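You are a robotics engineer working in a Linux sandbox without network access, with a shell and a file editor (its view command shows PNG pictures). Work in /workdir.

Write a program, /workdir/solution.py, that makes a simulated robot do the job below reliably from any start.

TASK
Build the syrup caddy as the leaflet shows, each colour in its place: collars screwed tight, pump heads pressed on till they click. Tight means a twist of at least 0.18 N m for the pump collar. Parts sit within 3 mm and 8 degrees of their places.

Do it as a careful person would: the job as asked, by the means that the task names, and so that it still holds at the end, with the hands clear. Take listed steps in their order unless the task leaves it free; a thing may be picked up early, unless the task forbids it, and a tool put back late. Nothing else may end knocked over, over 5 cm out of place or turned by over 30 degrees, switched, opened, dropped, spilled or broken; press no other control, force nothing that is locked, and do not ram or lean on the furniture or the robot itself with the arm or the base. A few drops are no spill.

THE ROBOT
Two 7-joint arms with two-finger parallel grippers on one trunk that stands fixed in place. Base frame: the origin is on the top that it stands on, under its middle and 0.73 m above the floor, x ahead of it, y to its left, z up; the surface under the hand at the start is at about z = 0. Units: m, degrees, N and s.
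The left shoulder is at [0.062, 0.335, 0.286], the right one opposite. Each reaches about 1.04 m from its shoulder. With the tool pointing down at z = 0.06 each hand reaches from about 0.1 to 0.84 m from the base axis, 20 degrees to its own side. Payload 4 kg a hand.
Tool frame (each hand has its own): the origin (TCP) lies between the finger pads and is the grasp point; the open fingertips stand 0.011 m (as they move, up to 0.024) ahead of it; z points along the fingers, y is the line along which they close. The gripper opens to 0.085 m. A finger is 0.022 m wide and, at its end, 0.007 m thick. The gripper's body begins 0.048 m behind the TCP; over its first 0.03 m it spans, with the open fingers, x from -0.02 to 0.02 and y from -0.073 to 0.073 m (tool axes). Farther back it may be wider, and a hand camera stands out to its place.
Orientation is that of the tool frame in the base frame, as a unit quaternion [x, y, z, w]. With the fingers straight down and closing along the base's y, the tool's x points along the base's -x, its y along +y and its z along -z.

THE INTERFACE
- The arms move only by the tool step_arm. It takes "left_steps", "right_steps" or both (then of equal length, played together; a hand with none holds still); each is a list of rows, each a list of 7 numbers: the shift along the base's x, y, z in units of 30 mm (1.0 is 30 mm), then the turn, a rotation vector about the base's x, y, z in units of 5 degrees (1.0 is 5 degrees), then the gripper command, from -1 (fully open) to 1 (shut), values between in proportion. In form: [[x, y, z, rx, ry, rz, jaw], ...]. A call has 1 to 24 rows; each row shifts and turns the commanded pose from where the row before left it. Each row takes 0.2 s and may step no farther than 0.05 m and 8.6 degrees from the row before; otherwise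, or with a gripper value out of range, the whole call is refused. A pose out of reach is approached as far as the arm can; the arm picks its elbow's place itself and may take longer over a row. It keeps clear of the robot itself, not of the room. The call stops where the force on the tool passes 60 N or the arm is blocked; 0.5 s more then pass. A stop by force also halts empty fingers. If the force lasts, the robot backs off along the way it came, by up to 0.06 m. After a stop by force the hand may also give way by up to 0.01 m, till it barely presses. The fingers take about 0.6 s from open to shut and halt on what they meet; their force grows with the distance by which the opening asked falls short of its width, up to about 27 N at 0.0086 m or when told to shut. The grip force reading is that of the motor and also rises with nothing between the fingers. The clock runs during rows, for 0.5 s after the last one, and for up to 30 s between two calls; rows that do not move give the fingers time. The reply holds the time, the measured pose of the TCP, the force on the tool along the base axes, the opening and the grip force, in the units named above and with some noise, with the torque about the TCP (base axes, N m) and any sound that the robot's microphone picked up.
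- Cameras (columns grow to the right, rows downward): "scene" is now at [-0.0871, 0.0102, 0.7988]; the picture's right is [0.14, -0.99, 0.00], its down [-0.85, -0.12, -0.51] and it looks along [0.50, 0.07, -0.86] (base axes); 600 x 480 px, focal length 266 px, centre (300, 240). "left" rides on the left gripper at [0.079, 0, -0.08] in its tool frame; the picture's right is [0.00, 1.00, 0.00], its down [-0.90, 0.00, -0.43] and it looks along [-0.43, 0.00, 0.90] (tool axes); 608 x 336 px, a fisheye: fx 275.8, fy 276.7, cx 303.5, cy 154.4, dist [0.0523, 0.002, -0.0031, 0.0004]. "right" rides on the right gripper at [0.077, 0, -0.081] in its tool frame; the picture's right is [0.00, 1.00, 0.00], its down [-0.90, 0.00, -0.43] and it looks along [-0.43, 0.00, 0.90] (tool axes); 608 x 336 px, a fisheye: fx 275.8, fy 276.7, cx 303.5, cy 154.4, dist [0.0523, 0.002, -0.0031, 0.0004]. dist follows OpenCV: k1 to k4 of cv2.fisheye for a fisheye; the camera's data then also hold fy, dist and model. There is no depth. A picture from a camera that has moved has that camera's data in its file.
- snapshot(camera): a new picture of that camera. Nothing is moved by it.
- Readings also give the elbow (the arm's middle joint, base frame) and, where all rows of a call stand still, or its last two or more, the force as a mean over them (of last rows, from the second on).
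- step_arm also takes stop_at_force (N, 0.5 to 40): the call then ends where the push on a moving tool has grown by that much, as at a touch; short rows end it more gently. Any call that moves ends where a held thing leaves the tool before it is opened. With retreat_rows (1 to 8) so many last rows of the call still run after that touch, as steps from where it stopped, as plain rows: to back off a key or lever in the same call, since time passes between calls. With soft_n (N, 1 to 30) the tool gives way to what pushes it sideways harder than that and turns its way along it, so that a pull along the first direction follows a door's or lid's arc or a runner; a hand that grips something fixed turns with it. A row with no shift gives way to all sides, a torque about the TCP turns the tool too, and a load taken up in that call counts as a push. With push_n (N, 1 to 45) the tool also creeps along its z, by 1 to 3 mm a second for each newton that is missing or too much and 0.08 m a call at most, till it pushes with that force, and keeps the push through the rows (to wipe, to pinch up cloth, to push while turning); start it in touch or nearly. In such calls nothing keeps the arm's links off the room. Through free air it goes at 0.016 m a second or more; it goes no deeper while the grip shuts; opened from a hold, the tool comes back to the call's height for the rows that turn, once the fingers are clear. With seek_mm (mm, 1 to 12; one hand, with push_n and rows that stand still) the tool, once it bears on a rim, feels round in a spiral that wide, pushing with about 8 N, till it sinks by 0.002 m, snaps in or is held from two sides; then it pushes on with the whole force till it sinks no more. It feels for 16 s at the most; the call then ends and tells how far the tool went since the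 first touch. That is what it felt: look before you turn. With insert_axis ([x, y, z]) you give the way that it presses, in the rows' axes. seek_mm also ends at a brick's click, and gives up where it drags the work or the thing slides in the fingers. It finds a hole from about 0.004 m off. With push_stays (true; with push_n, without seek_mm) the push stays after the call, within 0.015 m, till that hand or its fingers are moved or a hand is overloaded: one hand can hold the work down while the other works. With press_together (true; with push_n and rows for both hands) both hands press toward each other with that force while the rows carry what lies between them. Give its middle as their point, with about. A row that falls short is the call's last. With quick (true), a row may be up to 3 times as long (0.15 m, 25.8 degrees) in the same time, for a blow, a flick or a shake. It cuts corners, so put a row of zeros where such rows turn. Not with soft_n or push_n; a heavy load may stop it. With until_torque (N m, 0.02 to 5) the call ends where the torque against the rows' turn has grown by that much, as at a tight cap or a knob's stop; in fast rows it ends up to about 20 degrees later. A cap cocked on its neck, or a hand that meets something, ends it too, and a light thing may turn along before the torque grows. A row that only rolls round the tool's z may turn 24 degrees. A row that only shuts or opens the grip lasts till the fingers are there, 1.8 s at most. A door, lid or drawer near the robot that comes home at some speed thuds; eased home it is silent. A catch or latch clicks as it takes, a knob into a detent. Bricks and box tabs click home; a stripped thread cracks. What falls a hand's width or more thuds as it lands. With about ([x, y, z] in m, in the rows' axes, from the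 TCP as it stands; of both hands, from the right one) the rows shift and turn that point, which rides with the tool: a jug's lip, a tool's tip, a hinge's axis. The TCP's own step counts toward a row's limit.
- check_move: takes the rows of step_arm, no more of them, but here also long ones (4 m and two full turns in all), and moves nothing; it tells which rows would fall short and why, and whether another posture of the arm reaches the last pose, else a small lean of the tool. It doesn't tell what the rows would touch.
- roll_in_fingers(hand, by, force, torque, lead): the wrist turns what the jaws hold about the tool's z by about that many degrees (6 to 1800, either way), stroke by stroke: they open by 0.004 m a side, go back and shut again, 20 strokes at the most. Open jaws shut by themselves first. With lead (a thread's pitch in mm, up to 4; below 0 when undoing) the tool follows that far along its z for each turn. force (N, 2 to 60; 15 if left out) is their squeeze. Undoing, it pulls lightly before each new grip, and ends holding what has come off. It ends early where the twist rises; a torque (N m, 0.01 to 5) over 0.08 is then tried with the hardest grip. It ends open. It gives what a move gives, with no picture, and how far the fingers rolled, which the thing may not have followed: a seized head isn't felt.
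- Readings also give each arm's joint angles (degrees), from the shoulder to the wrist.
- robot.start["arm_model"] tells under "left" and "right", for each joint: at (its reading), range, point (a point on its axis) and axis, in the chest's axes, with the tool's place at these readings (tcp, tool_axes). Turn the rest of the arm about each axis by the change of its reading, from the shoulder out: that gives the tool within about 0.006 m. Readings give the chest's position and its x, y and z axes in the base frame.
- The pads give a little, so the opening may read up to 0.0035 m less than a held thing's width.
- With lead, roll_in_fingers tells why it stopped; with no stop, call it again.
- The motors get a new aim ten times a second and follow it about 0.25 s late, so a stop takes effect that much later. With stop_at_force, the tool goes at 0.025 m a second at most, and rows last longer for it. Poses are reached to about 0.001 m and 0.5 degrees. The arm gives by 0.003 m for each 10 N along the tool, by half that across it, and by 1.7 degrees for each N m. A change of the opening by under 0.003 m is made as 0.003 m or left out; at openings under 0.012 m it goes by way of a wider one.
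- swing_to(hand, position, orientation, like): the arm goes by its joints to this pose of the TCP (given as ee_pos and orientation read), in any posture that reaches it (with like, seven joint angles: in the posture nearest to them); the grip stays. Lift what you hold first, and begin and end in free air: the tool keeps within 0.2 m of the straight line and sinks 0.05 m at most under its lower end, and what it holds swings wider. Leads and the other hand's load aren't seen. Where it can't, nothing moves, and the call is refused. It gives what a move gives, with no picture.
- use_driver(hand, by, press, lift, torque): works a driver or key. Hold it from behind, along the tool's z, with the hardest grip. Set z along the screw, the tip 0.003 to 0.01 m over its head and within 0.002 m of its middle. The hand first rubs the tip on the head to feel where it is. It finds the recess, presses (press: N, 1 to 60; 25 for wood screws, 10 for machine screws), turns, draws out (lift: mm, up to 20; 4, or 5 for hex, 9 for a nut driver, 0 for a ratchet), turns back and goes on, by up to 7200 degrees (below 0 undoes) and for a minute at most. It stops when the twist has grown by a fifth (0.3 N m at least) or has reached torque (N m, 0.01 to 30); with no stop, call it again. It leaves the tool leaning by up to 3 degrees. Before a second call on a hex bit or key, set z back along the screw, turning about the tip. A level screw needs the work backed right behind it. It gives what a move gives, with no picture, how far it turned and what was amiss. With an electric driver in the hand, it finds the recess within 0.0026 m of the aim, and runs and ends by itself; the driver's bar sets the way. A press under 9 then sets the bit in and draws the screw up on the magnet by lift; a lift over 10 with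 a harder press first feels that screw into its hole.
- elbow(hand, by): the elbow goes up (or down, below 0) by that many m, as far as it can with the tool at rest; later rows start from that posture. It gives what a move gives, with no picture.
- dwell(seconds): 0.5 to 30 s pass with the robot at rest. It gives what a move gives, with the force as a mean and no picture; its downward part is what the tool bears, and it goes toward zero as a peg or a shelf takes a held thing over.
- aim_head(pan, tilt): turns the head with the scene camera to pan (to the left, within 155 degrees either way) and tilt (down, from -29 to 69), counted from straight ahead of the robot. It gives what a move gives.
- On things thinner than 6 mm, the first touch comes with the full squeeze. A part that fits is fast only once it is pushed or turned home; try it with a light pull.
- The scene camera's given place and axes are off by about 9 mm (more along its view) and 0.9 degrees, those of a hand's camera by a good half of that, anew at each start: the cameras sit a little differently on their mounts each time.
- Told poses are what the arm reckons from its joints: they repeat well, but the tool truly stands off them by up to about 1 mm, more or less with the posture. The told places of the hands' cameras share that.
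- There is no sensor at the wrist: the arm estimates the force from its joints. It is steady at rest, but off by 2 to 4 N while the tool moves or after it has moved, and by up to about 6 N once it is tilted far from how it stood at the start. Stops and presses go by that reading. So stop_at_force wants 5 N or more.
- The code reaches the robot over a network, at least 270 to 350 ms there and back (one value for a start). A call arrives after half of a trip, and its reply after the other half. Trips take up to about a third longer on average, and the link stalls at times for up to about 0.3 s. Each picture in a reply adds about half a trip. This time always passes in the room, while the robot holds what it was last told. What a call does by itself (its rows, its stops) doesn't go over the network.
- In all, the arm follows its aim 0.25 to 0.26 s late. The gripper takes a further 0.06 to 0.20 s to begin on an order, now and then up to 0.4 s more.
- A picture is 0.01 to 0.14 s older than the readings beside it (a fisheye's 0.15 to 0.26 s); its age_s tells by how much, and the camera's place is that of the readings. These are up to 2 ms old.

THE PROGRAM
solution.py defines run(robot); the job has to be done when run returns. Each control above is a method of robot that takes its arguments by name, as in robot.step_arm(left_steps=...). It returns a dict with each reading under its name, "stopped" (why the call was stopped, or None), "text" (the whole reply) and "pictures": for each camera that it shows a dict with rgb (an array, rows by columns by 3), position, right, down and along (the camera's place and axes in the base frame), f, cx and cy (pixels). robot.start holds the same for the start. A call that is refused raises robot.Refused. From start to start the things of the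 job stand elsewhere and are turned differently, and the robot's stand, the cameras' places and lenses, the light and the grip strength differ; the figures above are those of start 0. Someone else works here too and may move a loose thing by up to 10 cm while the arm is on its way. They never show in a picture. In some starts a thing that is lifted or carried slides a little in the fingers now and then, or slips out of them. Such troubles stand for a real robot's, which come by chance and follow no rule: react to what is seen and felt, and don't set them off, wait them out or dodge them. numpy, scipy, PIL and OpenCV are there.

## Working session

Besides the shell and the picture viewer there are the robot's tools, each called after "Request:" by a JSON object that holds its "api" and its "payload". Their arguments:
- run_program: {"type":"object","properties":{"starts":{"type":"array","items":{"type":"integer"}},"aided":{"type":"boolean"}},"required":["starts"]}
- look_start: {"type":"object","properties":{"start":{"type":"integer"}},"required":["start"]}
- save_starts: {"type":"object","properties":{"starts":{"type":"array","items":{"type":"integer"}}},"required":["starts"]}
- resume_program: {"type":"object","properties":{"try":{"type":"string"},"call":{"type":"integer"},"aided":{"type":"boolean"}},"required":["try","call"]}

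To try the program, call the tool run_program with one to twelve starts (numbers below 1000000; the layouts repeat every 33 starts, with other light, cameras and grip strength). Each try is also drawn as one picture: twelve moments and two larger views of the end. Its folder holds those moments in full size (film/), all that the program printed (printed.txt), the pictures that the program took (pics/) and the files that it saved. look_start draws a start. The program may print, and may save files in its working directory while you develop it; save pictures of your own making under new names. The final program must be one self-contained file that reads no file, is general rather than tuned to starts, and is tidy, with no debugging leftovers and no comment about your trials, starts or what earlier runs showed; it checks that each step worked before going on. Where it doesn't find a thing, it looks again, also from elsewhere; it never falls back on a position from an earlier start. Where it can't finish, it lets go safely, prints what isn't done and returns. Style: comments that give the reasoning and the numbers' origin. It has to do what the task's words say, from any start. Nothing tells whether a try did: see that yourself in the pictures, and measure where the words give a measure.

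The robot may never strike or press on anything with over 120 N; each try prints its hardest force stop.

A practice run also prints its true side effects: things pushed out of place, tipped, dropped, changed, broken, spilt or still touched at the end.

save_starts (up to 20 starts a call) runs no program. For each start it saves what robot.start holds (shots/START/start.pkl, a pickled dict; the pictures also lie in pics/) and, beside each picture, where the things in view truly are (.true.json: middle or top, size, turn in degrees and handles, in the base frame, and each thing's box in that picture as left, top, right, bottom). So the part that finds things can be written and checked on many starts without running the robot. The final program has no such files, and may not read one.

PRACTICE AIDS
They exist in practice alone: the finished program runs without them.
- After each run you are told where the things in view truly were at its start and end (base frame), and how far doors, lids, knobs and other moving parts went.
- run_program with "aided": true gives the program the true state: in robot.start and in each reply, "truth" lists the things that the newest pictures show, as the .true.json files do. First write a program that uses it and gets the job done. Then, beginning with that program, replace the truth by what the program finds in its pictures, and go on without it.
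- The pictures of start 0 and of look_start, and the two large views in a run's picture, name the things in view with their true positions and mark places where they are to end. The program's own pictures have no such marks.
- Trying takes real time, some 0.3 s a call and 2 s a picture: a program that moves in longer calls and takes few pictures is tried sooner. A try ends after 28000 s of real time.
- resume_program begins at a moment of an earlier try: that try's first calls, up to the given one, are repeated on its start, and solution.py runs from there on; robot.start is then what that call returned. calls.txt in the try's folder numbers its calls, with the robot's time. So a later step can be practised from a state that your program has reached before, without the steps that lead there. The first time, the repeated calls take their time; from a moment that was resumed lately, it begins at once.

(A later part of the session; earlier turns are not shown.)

Request:
{"api": "run_program", "payload": {"starts": [30,0,36,40,42,43,46,47,48,50,51,52], "aided": true}}

```text
start 30: the program ran to its end; ended at 1404 s after 460 calls; force stops 0; side effects: none; picture: runs/015_start30/film.png
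truly, at the start (base frame, m): syrup caddy middle [0.34, -0.027, 0.023], turned -102.0 degrees; lime pump bottle middle [0.426, 0.211, 0.062], turned -22.0 degrees; syrup pump middle [0.257, -0.249, 0.078], turned -90.0 degrees; lime name plate middle [0.344, -0.367, 0.027], turned -90.0 degrees; mango pump bottle middle [0.625, 0.238, 0.053], turned 109.0 degrees; syrup pump middle [0.343, -0.248, 0.078], turned -90.0 degrees; mango name plate middle [0.43, -0.366, 0.027], turned -90.0 degrees; ginger pump bottle middle [0.192, 0.399, 0.053], turned -172.0 degrees; syrup pump middle [0.429, -0.247, 0.078], turned -90.0 degrees; ginger name plate middle [0.258, -0.368, 0.027], turned -90.0 degrees; pump collar middle [0.177, 0.215, 0.011], turned -148.0 degrees; pump head middle [0.502, -0.303, 0.01], turned 76.0 degrees; pump collar middle [0.299, 0.206, 0.02], turned -69.0 degrees; pump head middle [0.148, -0.41, 0.012], turned -62.0 degrees; pump collar middle [0.51, 0.327, 0.011], turned -103.0 degrees; pump head middle [0.342, -0.305, 0.021], turned -90.0 degrees
truly, at the end (base frame, m): syrup caddy middle [0.34, -0.027, 0.023], turned -102.0 degrees; lime pump bottle middle [0.374, 0.055, 0.066], turned -12.0 degrees; syrup pump middle [0.337, -0.116, 0.092], turned -122.0 degrees; lime name plate middle [0.319, 0.067, 0.031], turned 78.0 degrees; mango pump bottle middle [0.356, -0.031, 0.066], turned 78.0 degrees; syrup pump middle [0.356, -0.031, 0.092], turned -74.0 degrees; mango name plate middle [0.301, -0.019, 0.031], turned 77.0 degrees; ginger pump bottle middle [0.337, -0.116, 0.066], turned -102.0 degrees; syrup pump middle [0.375, 0.055, 0.092], turned -11.0 degrees; ginger name plate middle [0.282, -0.105, 0.031], turned 77.0 degrees;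 pump collar middle [0.374, 0.055, 0.116], turned -175.0 degrees; pump head middle [0.362, 0.058, 0.162], turned -102.0 degrees; pump collar middle [0.337, -0.116, 0.116], turned 155.0 degrees; pump head middle [0.343, -0.028, 0.162], turned -101.0 degrees; pump collar middle [0.356, -0.031, 0.116], turned -114.0 degrees; pump head middle [0.325, -0.113, 0.162], turned -103.0 degrees
Trying again: the white pump slipped out of the fingers.
Trying again: the black collar slipped out of the fingers.
The caddy is built.

start 0: the program ran to its end; ended at 1335 s after 408 calls; force stops 0; side effects: sp head1 is still touched; picture: runs/015_start0/film.png
truly, at the start (base frame, m): syrup caddy middle [0.337, 0.064, 0.023], turned -99.0 degrees; lime pump bottle middle [0.422, 0.333, 0.062], turned 111.0 degrees; syrup pump middle [0.255, -0.149, 0.078], turned -88.0 degrees; lime name plate middle [0.346, -0.265, 0.027], turned -88.0 degrees; mango pump bottle middle [0.35, 0.461, 0.062], turned 137.0 degrees; syrup pump middle [0.341, -0.146, 0.078], turned -88.0 degrees; mango name plate middle [0.432, -0.262, 0.027], turned -88.0 degrees; ginger pump bottle middle [0.333, 0.299, 0.062], turned -53.0 degrees; syrup pump middle [0.427, -0.143, 0.078], turned -88.0 degrees; ginger name plate middle [0.26, -0.268, 0.027], turned -88.0 degrees; pump collar middle [0.184, 0.306, 0.02], turned 113.0 degrees; pump head middle [0.486, -0.367, 0.012], turned -99.0 degrees; pump collar middle [0.454, -0.008, 0.011], turned -146.0 degrees; pump head middle [0.276, -0.359, 0.012], turned 76.0 degrees; pump collar middle [0.453, 0.127, 0.011], turned -112.0 degrees; pump head middle [0.343, -0.203, 0.021], turned -88.0 degrees
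truly, at the end (base frame, m): syrup caddy middle [0.337, 0.064, 0.023], turned -99.0 degrees; lime pump bottle middle [0.367, 0.149, 0.066], turned 81.0 degrees; syrup pump middle [0.34, -0.026, 0.092], turned -82.0 degrees; lime name plate middle [0.346, -0.264, 0.027], turned -88.0 degrees; mango pump bottle middle [0.191, -0.002, 0.054], turned 44.0 degrees; syrup pump middle [0.367, 0.148, 0.092], turned -116.0 degrees; mango name plate middle [0.431, -0.261, 0.027], turned -88.0 degrees; ginger pump bottle middle [0.34, -0.026, 0.066], turned -99.0 degrees; syrup pump middle [0.191, -0.001, 0.08], turned -110.0 degrees; ginger name plate middle [0.26, -0.268, 0.027], turned -88.0 degrees; pump collar middle [0.367, 0.149, 0.116], turned 166.0 degrees; pump head middle [0.354, 0.15, 0.162], turned -99.0 degrees; pump collar middle [0.19, -0.001, 0.104], turned 137.0 degrees; pump head middle [0.18, 0.011, 0.149], turned -138.0 degrees; pump collar middle [0.34, -0.026, 0.116], turned 154.0 degrees; pump head middle [0.327, -0.024, 0.162], turned -98.0 degrees
Trying again: the left hand was stopped: stopped in row 4 (left hand): the force on the to
Trying again: the left hand was stopped: stopped in row 4 (left hand): the force on the to
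Trying again: the left hand was stopped: stopped in row 13 (left hand): the force on the t
Trying again: the left hand was stopped: stopped in row 13 (left hand): the force on the t
Trying again: the left hand was stopped: stopped in row 13 (left hand): the force on the t
Trying again: the left hand was stopped: stopped in row 13 (left hand): the force on the t
Trying again: the left hand was stopped: stopped in row 12 (left hand): the force on the t
Trying again: the left hand was stopped: stopped in row 13 (left hand): the force on the t
Trying again: the left hand was stopped: stopped in row 13 (left hand): the force on the t
Trying again: the left hand was stopped: stopped in row 13 (left hand): the force on the t
Stopped: the mango head couldn't be built in. Not done: mango head, lime plate, mango plate, ginger plate
While clearing the hands: the left hand was stopped: stopped in row 13 (left hand): the fo

start 36: the program ran to its end; ended at 1333 s after 436 calls; force stops 0; side effects: none; picture: runs/015_start36/film.png
truly, at the start (base frame, m): syrup caddy middle [0.354, 0.02, 0.023], turned -105.0 degrees; lime pump bottle middle [0.238, 0.435, 0.053], turned -179.0 degrees; syrup pump middle [0.254, -0.215, 0.078], turned -90.0 degrees; lime name plate middle [0.34, -0.334, 0.027], turned -90.0 degrees; mango pump bottle middle [0.438, 0.417, 0.062], turned 32.0 degrees; syrup pump middle [0.34, -0.215, 0.078], turned -90.0 degrees; mango name plate middle [0.426, -0.334, 0.027], turned -90.0 degrees; ginger pump bottle middle [0.349, 0.398, 0.062], turned -10.0 degrees; syrup pump middle [0.426, -0.215, 0.078], turned -90.0 degrees; ginger name plate middle [0.254, -0.334, 0.027], turned -90.0 degrees; pump collar middle [0.286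, 0.228, 0.02], turned -168.0 degrees; pump head middle [0.495, -0.393, 0.012], turned 75.0 degrees; pump collar middle [0.428, 0.327, 0.02], turned -77.0 degrees; pump head middle [0.108, -0.175, 0.012], turned 66.0 degrees; pump collar middle [0.627, 0.269, 0.011], turned -77.0 degrees; pump head middle [0.339, -0.272, 0.021], turned -90.0 degrees
truly, at the end (base frame, m): syrup caddy middle [0.354, 0.02, 0.023], turned -105.0 degrees; lime pump bottle middle [0.393, 0.101, 0.066], turned -105.0 degrees; lime name plate middle [0.338, 0.115, 0.031], turned 76.0 degrees; mango pump bottle middle [0.37, 0.015, 0.066], turned -15.0 degrees; syrup pump middle [0.393, 0.101, 0.092], turned -60.0 degrees; mango name plate middle [0.315, 0.031, 0.031], turned 75.0 degrees; ginger pump bottle middle [0.347, -0.07, 0.066], turned -15.0 degrees; syrup pump middle [0.37, 0.015, 0.092], turned -76.0 degrees; ginger name plate middle [0.293, -0.054, 0.031], turned 75.0 degrees; pump collar middle [0.37, 0.015, 0.116], turned 150.0 degrees; pump head middle [0.38, 0.104, 0.162], turned -103.0 degrees; pump collar middle [0.393, 0.101, 0.116], turned -91.0 degrees; pump head middle [0.358, 0.019, 0.162], turned -107.0 degrees; pump collar middle [0.347, -0.07, 0.116], turned 149.0 degrees; pump head middle [0.334, -0.066, 0.162], turned -106.0 degrees
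The caddy is built.

start 40: the program ran to its end; ended at 3664 s after 1013 calls; force stops 0; side effects: none; picture: runs/015_start40/film.png
truly, at the start (base frame, m): syrup caddy middle [0.382, 0.003, 0.023], turned -94.0 degrees; lime pump bottle middle [0.407, 0.368, 0.062], turned -1.0 degrees; syrup pump middle [0.304, -0.215, 0.078], turned -90.0 degrees; lime name plate middle [0.39, -0.334, 0.027], turned -90.0 degrees; mango pump bottle middle [0.528, 0.434, 0.026], turned -117.0 degrees; syrup pump middle [0.39, -0.215, 0.078], turned -90.0 degrees; mango name plate middle [0.476, -0.334, 0.027], turned -90.0 degrees; ginger pump bottle middle [0.497, 0.106, 0.053], turned -165.0 degrees; syrup pump middle [0.476, -0.215, 0.078], turned -90.0 degrees; ginger name plate middle [0.304, -0.334, 0.027], turned -90.0 degrees; pump collar middle [0.208, 0.071, 0.011], turned 88.0 degrees; pump head middle [0.629, -0.31, 0.012], turned 77.0 degrees; pump collar middle [0.563, 0.301, 0.011], turned -2.0 degrees; pump head middle [0.199, -0.17, 0.012], turned 114.0 degrees; pump collar middle [0.338, 0.411, 0.011], turned 79.0 degrees; pump head middle [0.389, -0.272, 0.021], turned -90.0 degrees
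truly, at the end (base frame, m): syrup caddy middle [0.382, 0.003, 0.023], turned -94.0 degrees; lime pump bottle middle [0.404, 0.09, 0.066], turned -3.0 degrees; syrup pump middle [0.27, -0.024, 0.027], turned 66.0 degrees; lime name plate middle [0.389, -0.334, 0.027], turned -90.0 degrees; mango pump bottle middle [0.398, 0.002, 0.066], turned 87.0 degrees; syrup pump middle [0.398, 0.002, 0.092], turned -64.0 degrees; mango name plate middle [0.475, -0.333, 0.027], turned -90.0 degrees; ginger pump bottle middle [0.287, -0.041, 0.035], turned -132.0 degrees; syrup pump middle [0.404, 0.089, 0.092], turned -47.0 degrees; ginger name plate middle [0.303, -0.334, 0.027], turned -90.0 degrees; pump collar middle [0.253, -0.008, 0.02], turned -6.0 degrees; pump head middle [0.629, -0.31, 0.012], turned 77.0 degrees; pump collar middle [0.404, 0.09, 0.116], turned 0.0 degrees; pump head middle [0.199, -0.17, 0.012], turned 114.0 degrees; pump collar middle [0.398, 0.002, 0.116], turned 13.0 degrees; pump head middle [0.379, -0.084, 0.034], turned -95.0 degrees
Trying again: the ginger head doesn't go in.
Trying again: the ginger head doesn't seem to sit right.
Trying again: the ginger head can't be found.
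Trying again: the ginger head can't be found.
Trying again: the ginger head can't be found.
Trying again: the right hand was stopped: stopped in row 13 (right hand): the force on the
Trying again: the ginger head can't be found.
Trying again: the ginger head can't be found.
Trying again: the ginger head can't be found.
Trying again: the ginger head can't be found.
Stopped: the ginger head couldn't be built in. Not done: lime head, mango head, ginger head, lime plate, mango plate, ginger plate

start 42: the program ran to its end; ended at 3295 s after 922 calls; force stops 0; side effects: none; picture: runs/015_start42/film.png
truly, at the start (base frame, m): syrup caddy middle [0.37, 0.028, 0.023], turned -92.0 degrees; lime pump bottle middle [0.355, 0.44, 0.057], turned 108.0 degrees; syrup pump middle [0.304, -0.215, 0.078], turned -90.0 degrees; lime name plate middle [0.39, -0.334, 0.027], turned -90.0 degrees; mango pump bottle middle [0.462, 0.45, 0.057], turned -124.0 degrees; syrup pump middle [0.39, -0.215, 0.078], turned -90.0 degrees; mango name plate middle [0.476, -0.334, 0.027], turned -90.0 degrees; ginger pump bottle middle [0.188, 0.384, 0.053], turned 43.0 degrees; syrup pump middle [0.476, -0.215, 0.078], turned -90.0 degrees; ginger name plate middle [0.304, -0.334, 0.027], turned -90.0 degrees; pump collar middle [0.316, 0.227, 0.02], turned 51.0 degrees; pump head middle [0.209, -0.187, 0.012], turned 85.0 degrees; pump collar middle [0.507, 0.288, 0.017], turned -124.0 degrees; pump head middle [0.593, -0.312, 0.012], turned -34.0 degrees; pump collar middle [0.494, 0.123, 0.011], turned -89.0 degrees; pump head middle [0.389, -0.272, 0.021], turned -90.0 degrees
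truly, at the end (base frame, m): syrup caddy middle [0.37, 0.028, 0.023], turned -92.0 degrees; lime pump bottle middle [0.389, 0.115, 0.066], turned 89.0 degrees; syrup pump middle [0.27, -0.071, 0.03], turned -78.0 degrees; lime name plate middle [0.39, -0.334, 0.027], turned -90.0 degrees; mango pump bottle middle [0.386, 0.027, 0.066], turned -91.0 degrees; syrup pump middle [0.389, 0.115, 0.092], turned -75.0 degrees; mango name plate middle [0.476, -0.334, 0.027], turned -90.0 degrees; ginger pump bottle middle [0.292, -0.062, 0.04], turned 109.0 degrees; syrup pump middle [0.385, 0.027, 0.092], turned -76.0 degrees; ginger name plate middle [0.304, -0.334, 0.027], turned -90.0 degrees; pump collar middle [0.249, -0.079, 0.02], turned -79.0 degrees; pump head middle [0.209, -0.187, 0.012], turned 85.0 degrees; pump collar middle [0.389, 0.115, 0.116], turned -63.0 degrees; pump head middle [0.593, -0.312, 0.012], turned -34.0 degrees; pump collar middle [0.386, 0.027, 0.116], turned -125.0 degrees; pump head middle [0.373, -0.055, 0.034], turned -108.0 degrees
Trying again: the ginger head doesn't go in.
Trying again: the ginger head doesn't seem to sit right.
Trying again: the ginger head can't be found.
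Trying again: the left hand was stopped: stopped in row 5 (left hand): the force on the to
Trying again: the ginger head can't be found.
Trying again: the ginger head can't be found.
Trying again: the ginger head can't be found.
Trying again: the ginger head can't be found.
Trying again: the ginger head can't be found.
Trying again: the ginger head can't be found.
Stopped: the ginger head couldn't be built in. Not done: lime head, mango head, ginger head, lime plate, mango plate, ginger plate

start 43: the program ran to its end; ended at 1598 s after 507 calls; force stops 0; side effects: none; picture: runs/015_start43/film.png
truly, at the start (base frame, m): syrup caddy middle [0.38, 0.02, 0.023], turned -80.0 degrees; lime pump bottle middle [0.189, 0.423, 0.053], turned 156.0 degrees; syrup pump middle [0.293, -0.191, 0.078], turned -92.0 degrees; lime name plate middle [0.374, -0.314, 0.027], turned -92.0 degrees; mango pump bottle middle [0.473, 0.428, 0.053], turned -58.0 degrees; syrup pump middle [0.379, -0.195, 0.078], turned -92.0 degrees; mango name plate middle [0.459, -0.317, 0.027], turned -92.0 degrees; ginger pump bottle middle [0.595, 0.288, 0.026], turned 98.0 degrees; syrup pump middle [0.465, -0.198, 0.078], turned -92.0 degrees; ginger name plate middle [0.288, -0.31, 0.027], turned -92.0 degrees; pump collar middle [0.205, 0.272, 0.011], turned 73.0 degrees; pump head middle [0.601, -0.377, 0.012], turned 40.0 degrees; pump collar middle [0.262, 0.354, 0.02], turned 94.0 degrees; pump head middle [0.583, -0.252, 0.012], turned 4.0 degrees; pump collar middle [0.292, 0.442, 0.011], turned 65.0 degrees; pump head middle [0.375, -0.252, 0.021], turned -92.0 degrees
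truly, at the end (base frame, m): syrup caddy middle [0.38, 0.02, 0.023], turned -80.0 degrees; lime pump bottle middle [0.38, 0.11, 0.066], turned -170.0 degrees; syrup pump middle [0.411, -0.064, 0.092], turned -100.0 degrees; lime name plate middle [0.325, 0.099, 0.031], turned 101.0 degrees; mango pump bottle middle [0.396, 0.023, 0.066], turned -80.0 degrees; syrup pump middle [0.396, 0.023, 0.092], turned -98.0 degrees; mango name plate middle [0.34, 0.013, 0.031], turned 100.0 degrees; ginger pump bottle middle [0.412, -0.064, 0.066], turned -80.0 degrees; syrup pump middle [0.38, 0.11, 0.092], turned -80.0 degrees; ginger name plate middle [0.356, -0.074, 0.031], turned 100.0 degrees; pump collar middle [0.38, 0.11, 0.116], turned 52.0 degrees; pump head middle [0.367, 0.108, 0.162], turned -78.0 degrees; pump collar middle [0.396, 0.023, 0.116], turned 89.0 degrees; pump head middle [0.383, 0.021, 0.162], turned -79.0 degrees; pump collar middle [0.412, -0.064, 0.116], turned 0.0 degrees; pump head middle [0.398, -0.066, 0.162], turned -80.0 degrees
Trying again: no way was found to get the ginger bottle to its place.
Trying again: no way was found to get the ginger bottle to its place.
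Trying again: no way was found to get the ginger bottle to its place.
Trying again: the ginger bottle slipped out of the fingers.
The caddy is built.

start 46: the program ran to its end; ended at 3560 s after 1134 calls; force stops 0; side effects: none; picture: runs/015_start46/film.png
truly, at the start (base frame, m): syrup caddy middle [0.373, -0.044, 0.023], turned -89.0 degrees; lime pump bottle middle [0.554, 0.211, 0.053], turned 96.0 degrees; syrup pump middle [0.312, -0.255, 0.078], turned -92.0 degrees; lime name plate middle [0.395, -0.377, 0.027], turned -92.0 degrees; mango pump bottle middle [0.467, 0.39, 0.053], turned -90.0 degrees; syrup pump middle [0.398, -0.258, 0.078], turned -92.0 degrees; mango name plate middle [0.481, -0.379, 0.027], turned -92.0 degrees; ginger pump bottle middle [0.592, 0.285, 0.026], turned -105.0 degrees; syrup pump middle [0.484, -0.26, 0.078], turned -92.0 degrees; ginger name plate middle [0.309, -0.374, 0.027], turned -92.0 degrees; pump collar middle [0.249, -0.006, 0.011], turned 58.0 degrees; pump head middle [0.188, -0.371, 0.012], turned -109.0 degrees; pump collar middle [0.373, 0.405, 0.011], turned -99.0 degrees; pump head middle [0.44, -0.409, 0.021], turned -29.0 degrees; pump collar middle [0.491, 0.059, 0.011], turned 125.0 degrees; pump head middle [0.396, -0.315, 0.021], turned -92.0 degrees
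truly, at the end (base frame, m): syrup caddy middle [0.373, -0.044, 0.023], turned -89.0 degrees; lime pump bottle middle [0.387, 0.044, 0.066], turned 91.0 degrees; syrup pump middle [0.39, -0.043, 0.092], turned -88.0 degrees; lime name plate middle [0.331, 0.044, 0.031], turned 91.0 degrees; mango pump bottle middle [0.39, -0.044, 0.066], turned -89.0 degrees; syrup pump middle [0.387, 0.044, 0.092], turned -40.0 degrees; mango name plate middle [0.336, -0.084, 0.04], turned -91.0 degrees; ginger pump bottle middle [0.391, -0.131, 0.066], turned -179.0 degrees; syrup pump middle [0.391, -0.132, 0.092], turned -89.0 degrees; ginger name plate middle [0.335, -0.133, 0.031], turned 91.0 degrees; pump collar middle [0.391, -0.131, 0.116], turned 62.0 degrees; pump head middle [0.374, 0.043, 0.162], turned -89.0 degrees; pump collar middle [0.39, -0.044, 0.116], turned -147.0 degrees; pump head middle [0.377, -0.044, 0.162], turned -89.0 degrees; pump collar middle [0.387, 0.044, 0.116], turned 159.0 degrees; pump head middle [0.378, -0.132, 0.162], turned -88.0 degrees
Trying again: no way was found to get the ginger bottle to its place.
Trying again: the mango plate slipped out of the fingers.
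Trying again: the mango plate can't be found.
Trying again: no way was found to get the mango plate to its place.
Trying again: the mango plate can't be found.
Trying again: the mango plate can't be found.
Trying again: the mango plate can't be found.
Trying again: the mango plate can't be found.
Trying again: the mango plate can't be found.
Trying again: the mango plate can't be found.
Trying again: the mango plate can't be found.
Stopped: the mango plate couldn't be built in. Not done: mango plate

start 47: the program ran to its end; ended at 1498 s after 486 calls; force stops 0; side effects: none; picture: runs/015_start47/film.png
truly, at the start (base frame, m): syrup caddy middle [0.374, -0.012, 0.023], turned -92.0 degrees; lime pump bottle middle [0.258, 0.44, 0.053], turned 149.0 degrees; syrup pump middle [0.304, -0.215, 0.078], turned -90.0 degrees; lime name plate middle [0.39, -0.334, 0.027], turned -90.0 degrees; mango pump bottle middle [0.159, 0.35, 0.053], turned -75.0 degrees; syrup pump middle [0.39, -0.215, 0.078], turned -90.0 degrees; mango name plate middle [0.476, -0.334, 0.027], turned -90.0 degrees; ginger pump bottle middle [0.441, 0.354, 0.062], turned 94.0 degrees; syrup pump middle [0.476, -0.215, 0.078], turned -90.0 degrees; ginger name plate middle [0.304, -0.334, 0.027], turned -90.0 degrees; pump collar middle [0.256, -0.108, 0.011], turned 23.0 degrees; pump head middle [0.598, -0.25, 0.012], turned 148.0 degrees; pump collar middle [0.301, 0.349, 0.02], turned 116.0 degrees; pump head middle [0.458, -0.423, 0.012], turned -91.0 degrees; pump collar middle [0.386, 0.173, 0.015], turned -54.0 degrees; pump head middle [0.389, -0.272, 0.021], turned -90.0 degrees
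truly, at the end (base frame, m): syrup caddy middle [0.374, -0.012, 0.023], turned -92.0 degrees; lime pump bottle middle [0.394, 0.076, 0.066], turned 88.0 degrees; syrup pump middle [0.387, -0.1, 0.092], turned -94.0 degrees; lime name plate middle [0.338, 0.077, 0.031], turned 87.0 degrees; mango pump bottle middle [0.391, -0.012, 0.066], turned -2.0 degrees; syrup pump middle [0.394, 0.075, 0.092], turned -81.0 degrees; mango name plate middle [0.334, -0.011, 0.031], turned 88.0 degrees; ginger pump bottle middle [0.387, -0.1, 0.066], turned -2.0 degrees; syrup pump middle [0.391, -0.013, 0.092], turned -80.0 degrees; ginger name plate middle [0.331, -0.098, 0.031], turned 88.0 degrees; pump collar middle [0.387, -0.1, 0.116], turned 24.0 degrees; pump head middle [0.381, 0.076, 0.162], turned -92.0 degrees; pump collar middle [0.394, 0.076, 0.116], turned -99.0 degrees; pump head middle [0.378, -0.013, 0.162], turned -91.0 degrees; pump collar middle [0.391, -0.012, 0.116], turned 140.0 degrees; pump head middle [0.374, -0.099, 0.162], turned -92.0 degrees
Trying again: the fingers didn't close on the lime head as they should.
The caddy is built.

start 48: the program ran to its end; ended at 1409 s after 460 calls; force stops 0; side effects: none; picture: runs/015_start48/film.png
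truly, at the start (base frame, m): syrup caddy middle [0.331, -0.04, 0.023], turned -87.0 degrees; lime pump bottle middle [0.381, 0.25, 0.062], turned 93.0 degrees; syrup pump middle [0.254, -0.265, 0.078], turned -90.0 degrees; lime name plate middle [0.34, -0.384, 0.027], turned -90.0 degrees; mango pump bottle middle [0.463, 0.38, 0.026], turned -116.0 degrees; syrup pump middle [0.34, -0.265, 0.078], turned -90.0 degrees; mango name plate middle [0.426, -0.384, 0.027], turned -90.0 degrees; ginger pump bottle middle [0.24, 0.384, 0.053], turned -143.0 degrees; syrup pump middle [0.426, -0.265, 0.078], turned -90.0 degrees; ginger name plate middle [0.254, -0.384, 0.027], turned -90.0 degrees; pump collar middle [0.153, 0.165, 0.011], turned 148.0 degrees; pump head middle [0.44, -0.159, 0.012], turned -13.0 degrees; pump collar middle [0.44, -0.091, 0.011], turned -72.0 degrees; pump head middle [0.587, -0.406, 0.012], turned 144.0 degrees; pump collar middle [0.432, 0.091, 0.011], turned -174.0 degrees; pump head middle [0.339, -0.322, 0.021], turned -90.0 degrees
truly, at the end (base frame, m): syrup caddy middle [0.331, -0.04, 0.023], turned -87.0 degrees; lime pump bottle middle [0.342, 0.049, 0.066], turned 93.0 degrees; syrup pump middle [0.352, -0.127, 0.092], turned -38.0 degrees; lime name plate middle [0.286, 0.045, 0.031], turned 93.0 degrees; mango pump bottle middle [0.347, -0.039, 0.066], turned 93.0 degrees; syrup pump middle [0.347, -0.039, 0.092], turned -24.0 degrees; mango name plate middle [0.291, -0.042, 0.031], turned 93.0 degrees; ginger pump bottle middle [0.352, -0.127, 0.066], turned -87.0 degrees; syrup pump middle [0.342, 0.05, 0.092], turned -28.0 degrees; ginger name plate middle [0.296, -0.13, 0.031], turned 93.0 degrees; pump collar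 middle [0.342, 0.049, 0.116], turned 126.0 degrees; pump head middle [0.329, 0.049, 0.162], turned -86.0 degrees; pump collar middle [0.352, -0.127, 0.116], turned -114.0 degrees; pump head middle [0.334, -0.04, 0.162], turned -86.0 degrees; pump collar middle [0.347, -0.039, 0.116], turned -143.0 degrees; pump head middle [0.339, -0.128, 0.162], turned -88.0 degrees
The caddy is built.

start 50: the program ran to its end; ended at 1295 s after 433 calls; force stops 0; side effects: none; picture: runs/015_start50/film.png
truly, at the start (base frame, m): syrup caddy middle [0.401, 0.034, 0.023], turned -90.0 degrees; lime pump bottle middle [0.613, 0.333, 0.053], turned 139.0 degrees; syrup pump middle [0.304, -0.165, 0.078], turned -90.0 degrees; lime name plate middle [0.39, -0.284, 0.027], turned -90.0 degrees; mango pump bottle middle [0.287, 0.456, 0.062], turned 110.0 degrees; syrup pump middle [0.39, -0.165, 0.078], turned -90.0 degrees; mango name plate middle [0.476, -0.284, 0.027], turned -90.0 degrees; ginger pump bottle middle [0.391, 0.442, 0.062], turned 2.0 degrees; syrup pump middle [0.476, -0.165, 0.078], turned -90.0 degrees; ginger name plate middle [0.304, -0.284, 0.027], turned -90.0 degrees; pump collar middle [0.28, 0.066, 0.011], turned -81.0 degrees; pump head middle [0.475, -0.38, 0.012], turned -125.0 degrees; pump collar middle [0.455, 0.317, 0.02], turned -119.0 degrees; pump head middle [0.577, -0.24, 0.012], turned -160.0 degrees; pump collar middle [0.169, 0.336, 0.011], turned 60.0 degrees; pump head middle [0.389, -0.222, 0.021], turned -90.0 degrees
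truly, at the end (base frame, m): syrup caddy middle [0.401, 0.034, 0.023], turned -90.0 degrees; lime pump bottle middle [0.416, 0.122, 0.066], turned 90.0 degrees; syrup pump middle [0.418, -0.054, 0.092], turned -87.0 degrees; lime name plate middle [0.36, 0.122, 0.031], turned 90.0 degrees; mango pump bottle middle [0.417, 0.034, 0.066], turned 1.0 degrees; syrup pump middle [0.417, 0.035, 0.092], turned -44.0 degrees; mango name plate middle [0.361, 0.034, 0.031], turned 90.0 degrees; ginger pump bottle middle [0.418, -0.054, 0.066], turned -90.0 degrees; syrup pump middle [0.416, 0.123, 0.092], turned -30.0 degrees; ginger name plate middle [0.361, -0.054, 0.031], turned -90.0 degrees; pump collar middle [0.418, -0.054, 0.116], turned -95.0 degrees; pump head middle [0.403, 0.123, 0.162], turned -90.0 degrees; pump collar middle [0.417, 0.034, 0.116], turned 158.0 degrees; pump head middle [0.404, 0.035, 0.162], turned -89.0 degrees; pump collar middle [0.416, 0.122, 0.116], turned 15.0 degrees; pump head middle [0.405, -0.054, 0.162], turned -90.0 degrees
The caddy is built.

start 51: the program ran to its end; ended at 1304 s after 423 calls; force stops 0; side effects: none; picture: runs/015_start51/film.png
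truly, at the start (base frame, m): syrup caddy middle [0.396, 0.029, 0.023], turned -88.0 degrees; lime pump bottle middle [0.53, 0.427, 0.053], turned -122.0 degrees; syrup pump middle [0.266, -0.231, 0.078], turned -82.0 degrees; lime name plate middle [0.368, -0.337, 0.027], turned -82.0 degrees; mango pump bottle middle [0.552, 0.31, 0.053], turned 179.0 degrees; syrup pump middle [0.351, -0.219, 0.078], turned -82.0 degrees; mango name plate middle [0.453, -0.324, 0.027], turned -82.0 degrees; ginger pump bottle middle [0.433, 0.266, 0.062], turned 19.0 degrees; syrup pump middle [0.436, -0.206, 0.078], turned -82.0 degrees; ginger name plate middle [0.283, -0.349, 0.027], turned -82.0 degrees; pump collar middle [0.256, 0.06, 0.011], turned 116.0 degrees; pump head middle [0.482, -0.278, 0.021], turned 2.0 degrees; pump collar middle [0.389, 0.413, 0.016], turned -117.0 degrees; pump head middle [0.621, -0.265, 0.012], turned 73.0 degrees; pump collar middle [0.44, 0.347, 0.02], turned -72.0 degrees; pump head middle [0.358, -0.275, 0.021], turned -82.0 degrees
truly, at the end (base frame, m): syrup caddy middle [0.396, 0.029, 0.023], turned -88.0 degrees; lime pump bottle middle [0.41, 0.118, 0.066], turned -88.0 degrees; syrup pump middle [0.414, -0.059, 0.092], turned -95.0 degrees; lime name plate middle [0.354, 0.115, 0.031], turned 91.0 degrees; mango pump bottle middle [0.413, 0.029, 0.066], turned -178.0 degrees; syrup pump middle [0.413, 0.029, 0.092], turned -51.0 degrees; mango name plate middle [0.356, 0.027, 0.031], turned 91.0 degrees; ginger pump bottle middle [0.415, -0.059, 0.066], turned 2.0 degrees; syrup pump middle [0.411, 0.117, 0.092], turned -80.0 degrees; ginger name plate middle [0.359, -0.061, 0.031], turned 92.0 degrees; pump collar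 middle [0.413, 0.029, 0.116], turned 78.0 degrees; pump head middle [0.398, 0.117, 0.162], turned -89.0 degrees; pump collar middle [0.41, 0.118, 0.116], turned -152.0 degrees; pump head middle [0.4, 0.029, 0.162], turned -87.0 degrees; pump collar middle [0.415, -0.059, 0.116], turned -146.0 degrees; pump head middle [0.401, -0.06, 0.162], turned -88.0 degrees
The caddy is built.

start 52: the program ran to its end; ended at 1281 s after 421 calls; force stops 0; side effects: none; picture: runs/015_start52/film.png
truly, at the start (base frame, m): syrup caddy middle [0.38, 0.0, 0.023], turned -90.0 degrees; lime pump bottle middle [0.183, 0.32, 0.053], turned -98.0 degrees; syrup pump middle [0.304, -0.215, 0.078], turned -90.0 degrees; lime name plate middle [0.39, -0.334, 0.027], turned -90.0 degrees; mango pump bottle middle [0.44, 0.324, 0.062], turned -113.0 degrees; syrup pump middle [0.39, -0.215, 0.078], turned -90.0 degrees; mango name plate middle [0.476, -0.334, 0.027], turned -90.0 degrees; ginger pump bottle middle [0.361, 0.224, 0.062], turned -54.0 degrees; syrup pump middle [0.476, -0.215, 0.078], turned -90.0 degrees; ginger name plate middle [0.304, -0.334, 0.027], turned -90.0 degrees; pump collar middle [0.182, -0.027, 0.011], turned 40.0 degrees; pump head middle [0.485, -0.098, 0.012], turned -66.0 degrees; pump collar middle [0.298, 0.439, 0.011], turned 122.0 degrees; pump head middle [0.2, -0.197, 0.012], turned -98.0 degrees; pump collar middle [0.485, 0.19, 0.02], turned -91.0 degrees; pump head middle [0.389, -0.272, 0.021], turned -90.0 degrees
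truly, at the end (base frame, m): syrup caddy middle [0.38, 0.0, 0.023], turned -90.0 degrees; lime pump bottle middle [0.396, 0.088, 0.066], turned -90.0 degrees; syrup pump middle [0.396, -0.087, 0.092], turned -104.0 degrees; lime name plate middle [0.34, 0.088, 0.031], turned 90.0 degrees; mango pump bottle middle [0.397, -0.001, 0.066], turned -180.0 degrees; syrup pump middle [0.397, -0.001, 0.092], turned -43.0 degrees; mango name plate middle [0.34, 0.0, 0.031], turned 90.0 degrees; ginger pump bottle middle [0.397, -0.087, 0.066], turned -90.0 degrees; ginger name plate middle [0.34, -0.088, 0.031], turned 90.0 degrees; pump collar middle [0.397, -0.087, 0.116], turned -58.0 degrees; pump head middle [0.383, 0.089, 0.162], turned -92.0 degrees; pump collar middle [0.396, 0.088, 0.116], turned 148.0 degrees; pump head middle [0.384, -0.001, 0.162], turned -89.0 degrees; pump collar middle [0.397, -0.001, 0.116], turned -137.0 degrees; pump head middle [0.384, -0.087, 0.162], turned -90.0 degrees
The caddy is built.
```

```bash
cd /workdir; for s in 40 42 0; do echo == $s; t=$(grep -E "PRINT" runs/015_start$s/log.txt | head -1 | awk '{print int($1)}'); W=175 dev/L 015_start$s $((t-$([ $s = 0 ] && echo 75 || echo 82))) $((t+2)) ' sw |search|fit (metal|black|white|ginger|mango|lime)' | tail -$([ $s = 42 ] && echo 12 || echo 26); done
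```

```text
== 40
943 279 st r {1, sf: 12} [394.7 -87.4 202.2|t160.3 y-18.4] F [0.6, 1.8, 3.3] w 0.0276 
945 280 st r {8, sf: 6} [396.4 -88.1 195.9|t160.3 y-18.2] F [0.0, 0.1, 2.0] w 0.0276 stopped in row 5 (right hand): the force on the tool changed by as much as was asked; the 
947 281 st r {6, sf: 6} [394.9 -87.4 194.8|t160.9 y-18.8] F [0.5, 1.5, 2.0] w 0.0276 stopped in row 4 (right hand): the force on the tool changed by as much as was asked; the 
948 282 st r {5, sf: 6} [396.1 -87.7 194.5|t160.9 y-18.8] F [0.1, 0.7, 2.9] w 0.0276 stopped in row 3 (right hand): the force on the tool changed by as much as was asked; the 
948 = lower (right [388.9 -86.7 150.1|t0.2 y175.6] 0.01 6) -> None high 8.1
966 283 st r {2, 'push_n': 20, 'seek_mm': 4, 'insert_axis': [0, 0, -1]} [396.6 -88.2 192.9|t160.9 y-17.6] F [-0.2, 2.0, 7.6] w 0.0276 
966 = feel_in (20 4) -> right joints allow a turn about the tool's z of: [180.0, -290.0] | the right tool went since the first touch: [-0.0001, -0.0002, -0.0014] 
967 284 st r {2} [394.1 -89.5 200.6|t160.3 y-19.4] F [-0.4, 2.0, 1.2] w 0.0276 
969 285 st r {6, sf: 12} [395.4 -87.3 231.8|t160.5 y-18.4] F [-0.5, 3.5, 1.7] w 0.0276 
969 = measure_held (right) -> v75 [388.9 -86.2 195.3|t0.5 y175.7] ERR[-0.1 -0.2  2.7] true t2 y-94.0 inhand [6.1 1.2 36.6|t159.9 y165.0]
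969 = measure_seat (ginger head v75) -> [388.8 -84.8 150.2|t0.2 y175.7] caddy [380.0 3.8 -0.8|t0.2 y-94.3] ERR[-2.1  0.8 -1.3] true t0 y-94.0
972 287 st r {5, sf: 12} [395.1 -86.0 202.6|t160.4 y-18.4] F [0.1, 2.1, 3.4] w 0.0276 
974 288 st r {8, sf: 6} [396.1 -86.0 194.4|t160.0 y-18.4] F [-0.2, 1.8, 4.6] w 0.0276 stopped in row 6 (right hand): the force on the tool changed by as much as was asked; the
976 289 st r {5, sf: 6} [396.2 -86.1 194.4|t160.0 y-18.4] F [-0.5, 1.4, 4.5] w 0.0276 stopped in row 3 (right hand): the force on the tool changed by as much as was asked; the
976 = lower (right [388.8 -84.8 150.2|t0.2 y175.7] 0.01 6) -> None high 7.8
993 290 st r {2, 'push_n': 20, 'seek_mm': 6, 'insert_axis': [0, 0, -1]} [402.1 -82.0 194.5|t159.6 y-18.3] F [-6.0, -1.0, 10.8] w 0.0276 
993 = feel_in (20 6) -> right joints allow a turn about the tool's z of: [180.0, -290.0] | the right tool went since the first touch: [0.0051, 0.0041, 0.0002] 
995 291 st r {3} [396.9 -86.4 200.4|t160.3 y-18.8] F [-0.6, 2.5, 1.1] w 0.0276 
995 ! insert (right [391.7 -86.0 150.0|t0.2 y175.7] True) the ginger head doesn't go in
995 ! build_in (ginger head) the ginger head doesn't go in
995 PRINT Trying again: the ginger head doesn't go in.
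995 > get_rid (right)
996 292 st r {1} [396.8 -86.1 224.6|t160.7 y-18.8] F [-0.3, 3.0, 1.3] w 0.0276 
996 = measure_held (right) -> v76 [390.4 -84.5 188.0|t1.1 y174.5] ERR[-0.7 -0.1  2.3] true t2 y-95.0 inhand [5.9 0.8 36.7|t159.5 y165.7]
996 = to_go_on (right) -> (stage [250.0 0.0 0.0|t0.0 y-120.0]) 
996 > set_down (right [250.0 0.0 0.0|t0.0 y-120.0])
== 42
985 = lower (right [382.5 -60.9 151.2|t0.2 y177.9] 0.01 6) -> None high 7.3
1003 299 st r {2, 'push_n': 20, 'seek_mm': 6, 'insert_axis': [0, 0, -1]} [386.0 -67.9 188.3|t166.0 y-16.9] F [1.1, 2.1, 6.3] w 0.0275 
1003 = feel_in (20 6) -> right joints allow a turn about the tool's z of: [180.0, -290.0] | the right tool went since the first touch: [-0.0008, -0.0061, -0.0001] 
1004 300 st r {3} [383.3 -63.6 195.6|t165.3 y-17.0] F [-0.5, 0.4, -2.0] w 0.0275 
1004 ! insert (right [381.9 -61.6 151.0|t0.2 y178.1] True) the ginger head doesn't go in
1004 ! build_in (ginger head) the ginger head doesn't go in
1004 PRINT Trying again: the ginger head doesn't go in.
1004 > get_rid (right)
1005 301 st r {1} [383.5 -62.8 218.2|t165.4 y-17.0] F [0.4, 1.0, -1.8] w 0.0275 
1005 = measure_held (right) -> v79 [380.4 -61.7 188.1|t0.4 y178.1] ERR[ 1.4 -0.2  2.5] true t1 y-92.0 inhand [4.4 -0.4 30.0|t165.2 y164.5]
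1005 = to_go_on (right) -> (stage [230.0 -80.0 0.0|t0.0 y-120.0]) 
1005 > set_down (right [230.0 -80.0 0.0|t0.0 y-120.0])
== 0
1079 > insert (left [353.7 61.9 151.1|t0.2 y171.1] True)
1088 332 sw l [355.5 60.6 231.7|t164.9 y-23.7] F [3.1, 0.1, -0.8] w 0.0276 
1089 333 st l {1, sf: 12} [356.8 60.5 226.3|t164.9 y-23.7] F [1.0, -0.9, 1.1] w 0.0273 
1089 = measure_held (left) -> v84 [354.6 61.7 196.1|t0.5 y171.3] ERR[ 0.6 -0.3  2.6] true t3 y-102.0 inhand [5.4 -0.3 29.8|t164.5 y164.5]
1089 = measure_seat (mango head v84) -> [352.3 60.6 151.1|t0.3 y171.5] caddy [336.6 63.1 0.1|t0.3 y-98.5] ERR[-0.4 -0.9 -0.4] true t0 y-99.0
1092 335 st l {5, sf: 12} [354.4 58.7 197.4|t164.5 y-23.3] F [2.1, 2.2, 1.5] w 0.0273 
1094 336 st l {8, sf: 6} [355.3 59.6 188.5|t164.3 y-23.2] F [1.4, 0.2, -0.8] w 0.0273 stopped in row 7 (left hand): the force on the tool changed by as much as was asked; the 
1096 337 st l {5, sf: 6} [355.4 59.6 188.5|t164.4 y-23.5] F [2.3, 0.2, 0.2] w 0.0273 stopped in row 3 (left hand): the force on the tool changed by as much as was asked; the c
1096 = lower (left [352.3 60.6 151.1|t0.3 y171.5] 0.01 6) -> None high 7.3
1113 338 st l {2, 'push_n': 20, 'seek_mm': 4, 'insert_axis': [0, 0, -1]} [355.4 59.4 187.4|t164.4 y-23.3] F [-1.3, -0.1, 7.9] w 0.0273 
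1113 = feel_in (20 4) -> left joints allow a turn about the tool's z of: [250.0, -220.0] | the left tool went since the first touch: [0.0003, -0.0001, -0.0011] 
1115 339 st l {2} [354.3 58.7 195.7|t164.5 y-23.4] F [1.4, 2.4, -3.6] w 0.0273 
1117 340 st l {6, sf: 12} [355.5 59.5 226.6|t164.2 y-23.5] F [1.3, 0.2, -2.5] w 0.0273 
1117 = measure_held (left) -> v85 [353.3 59.9 196.2|t1.0 y170.6] ERR[ 0.5 -0.7  2.7] true t2 y-101.0 inhand [6.1 0.2 29.9|t164.0 y165.6]
1117 = measure_seat (mango head v85) -> [352.8 60.3 151.1|t0.2 y171.6] caddy [336.6 61.9 0.1|t0.2 y-98.4] ERR[-0.4 -2.  -0.4] true t0 y-99.0
1120 342 st l {5, sf: 12} [356.4 59.5 216.8|t164.0 y-22.8] F [2.9, -0.2, -0.7] w 0.0273 stopped in row 4 (left hand): the force on the tool changed by as much as was asked; th
1120 ! lower (left [352.8 60.3 151.1|t0.2 y171.6] 0.01 6) the left hand was stopped: stopped in row 4 (left hand): the force on the tool changed by as much as was asked; the c
1120 ! insert (left [353.7 61.9 151.1|t0.2 y171.1] True) the left hand was stopped: stopped in row 4 (left hand): the force on the tool changed by as much as was asked; the co
1120 ! build_in (mango head) the left hand was stopped: stopped in row 4 (left hand): the force on the tool changed by as much as was asked; the commanded pose now lies on the
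1120 PRINT Trying again: the left hand was stopped: stopped in row 4 (left hand): the force on the tool changed by as much as was asked; the commanded pose now lies on the row
1120 > build_in (mango head)
1120 = to_go_on (left) -> (build [352.8 60.1 151.1|t0.2 y171.6]) 
1120 > insert (left [352.8 60.1 151.1|t0.2 y171.6] True)
1121 343 st l {2, sf: 12} [354.4 59.6 227.4|t163.9 y-22.2] F [1.5, 1.0, -0.3] w 0.0273 
1121 = measure_held (left) -> v86 [351.9 60.2 197.1|t0.5 y171.0] ERR[-0.1 -0.7  2.5] true t2 y-100.0 inhand [5.9 0.6 29.9|t163.4 y166.1]
1121 = measure_seat (mango head v86) -> [353.0 60.6 151.1|t0.2 y171.6] caddy [336.9 62.4 0.2|t0.2 y-98.4] ERR[-0.1 -1.5 -0.3] true t0 y-99.0
```

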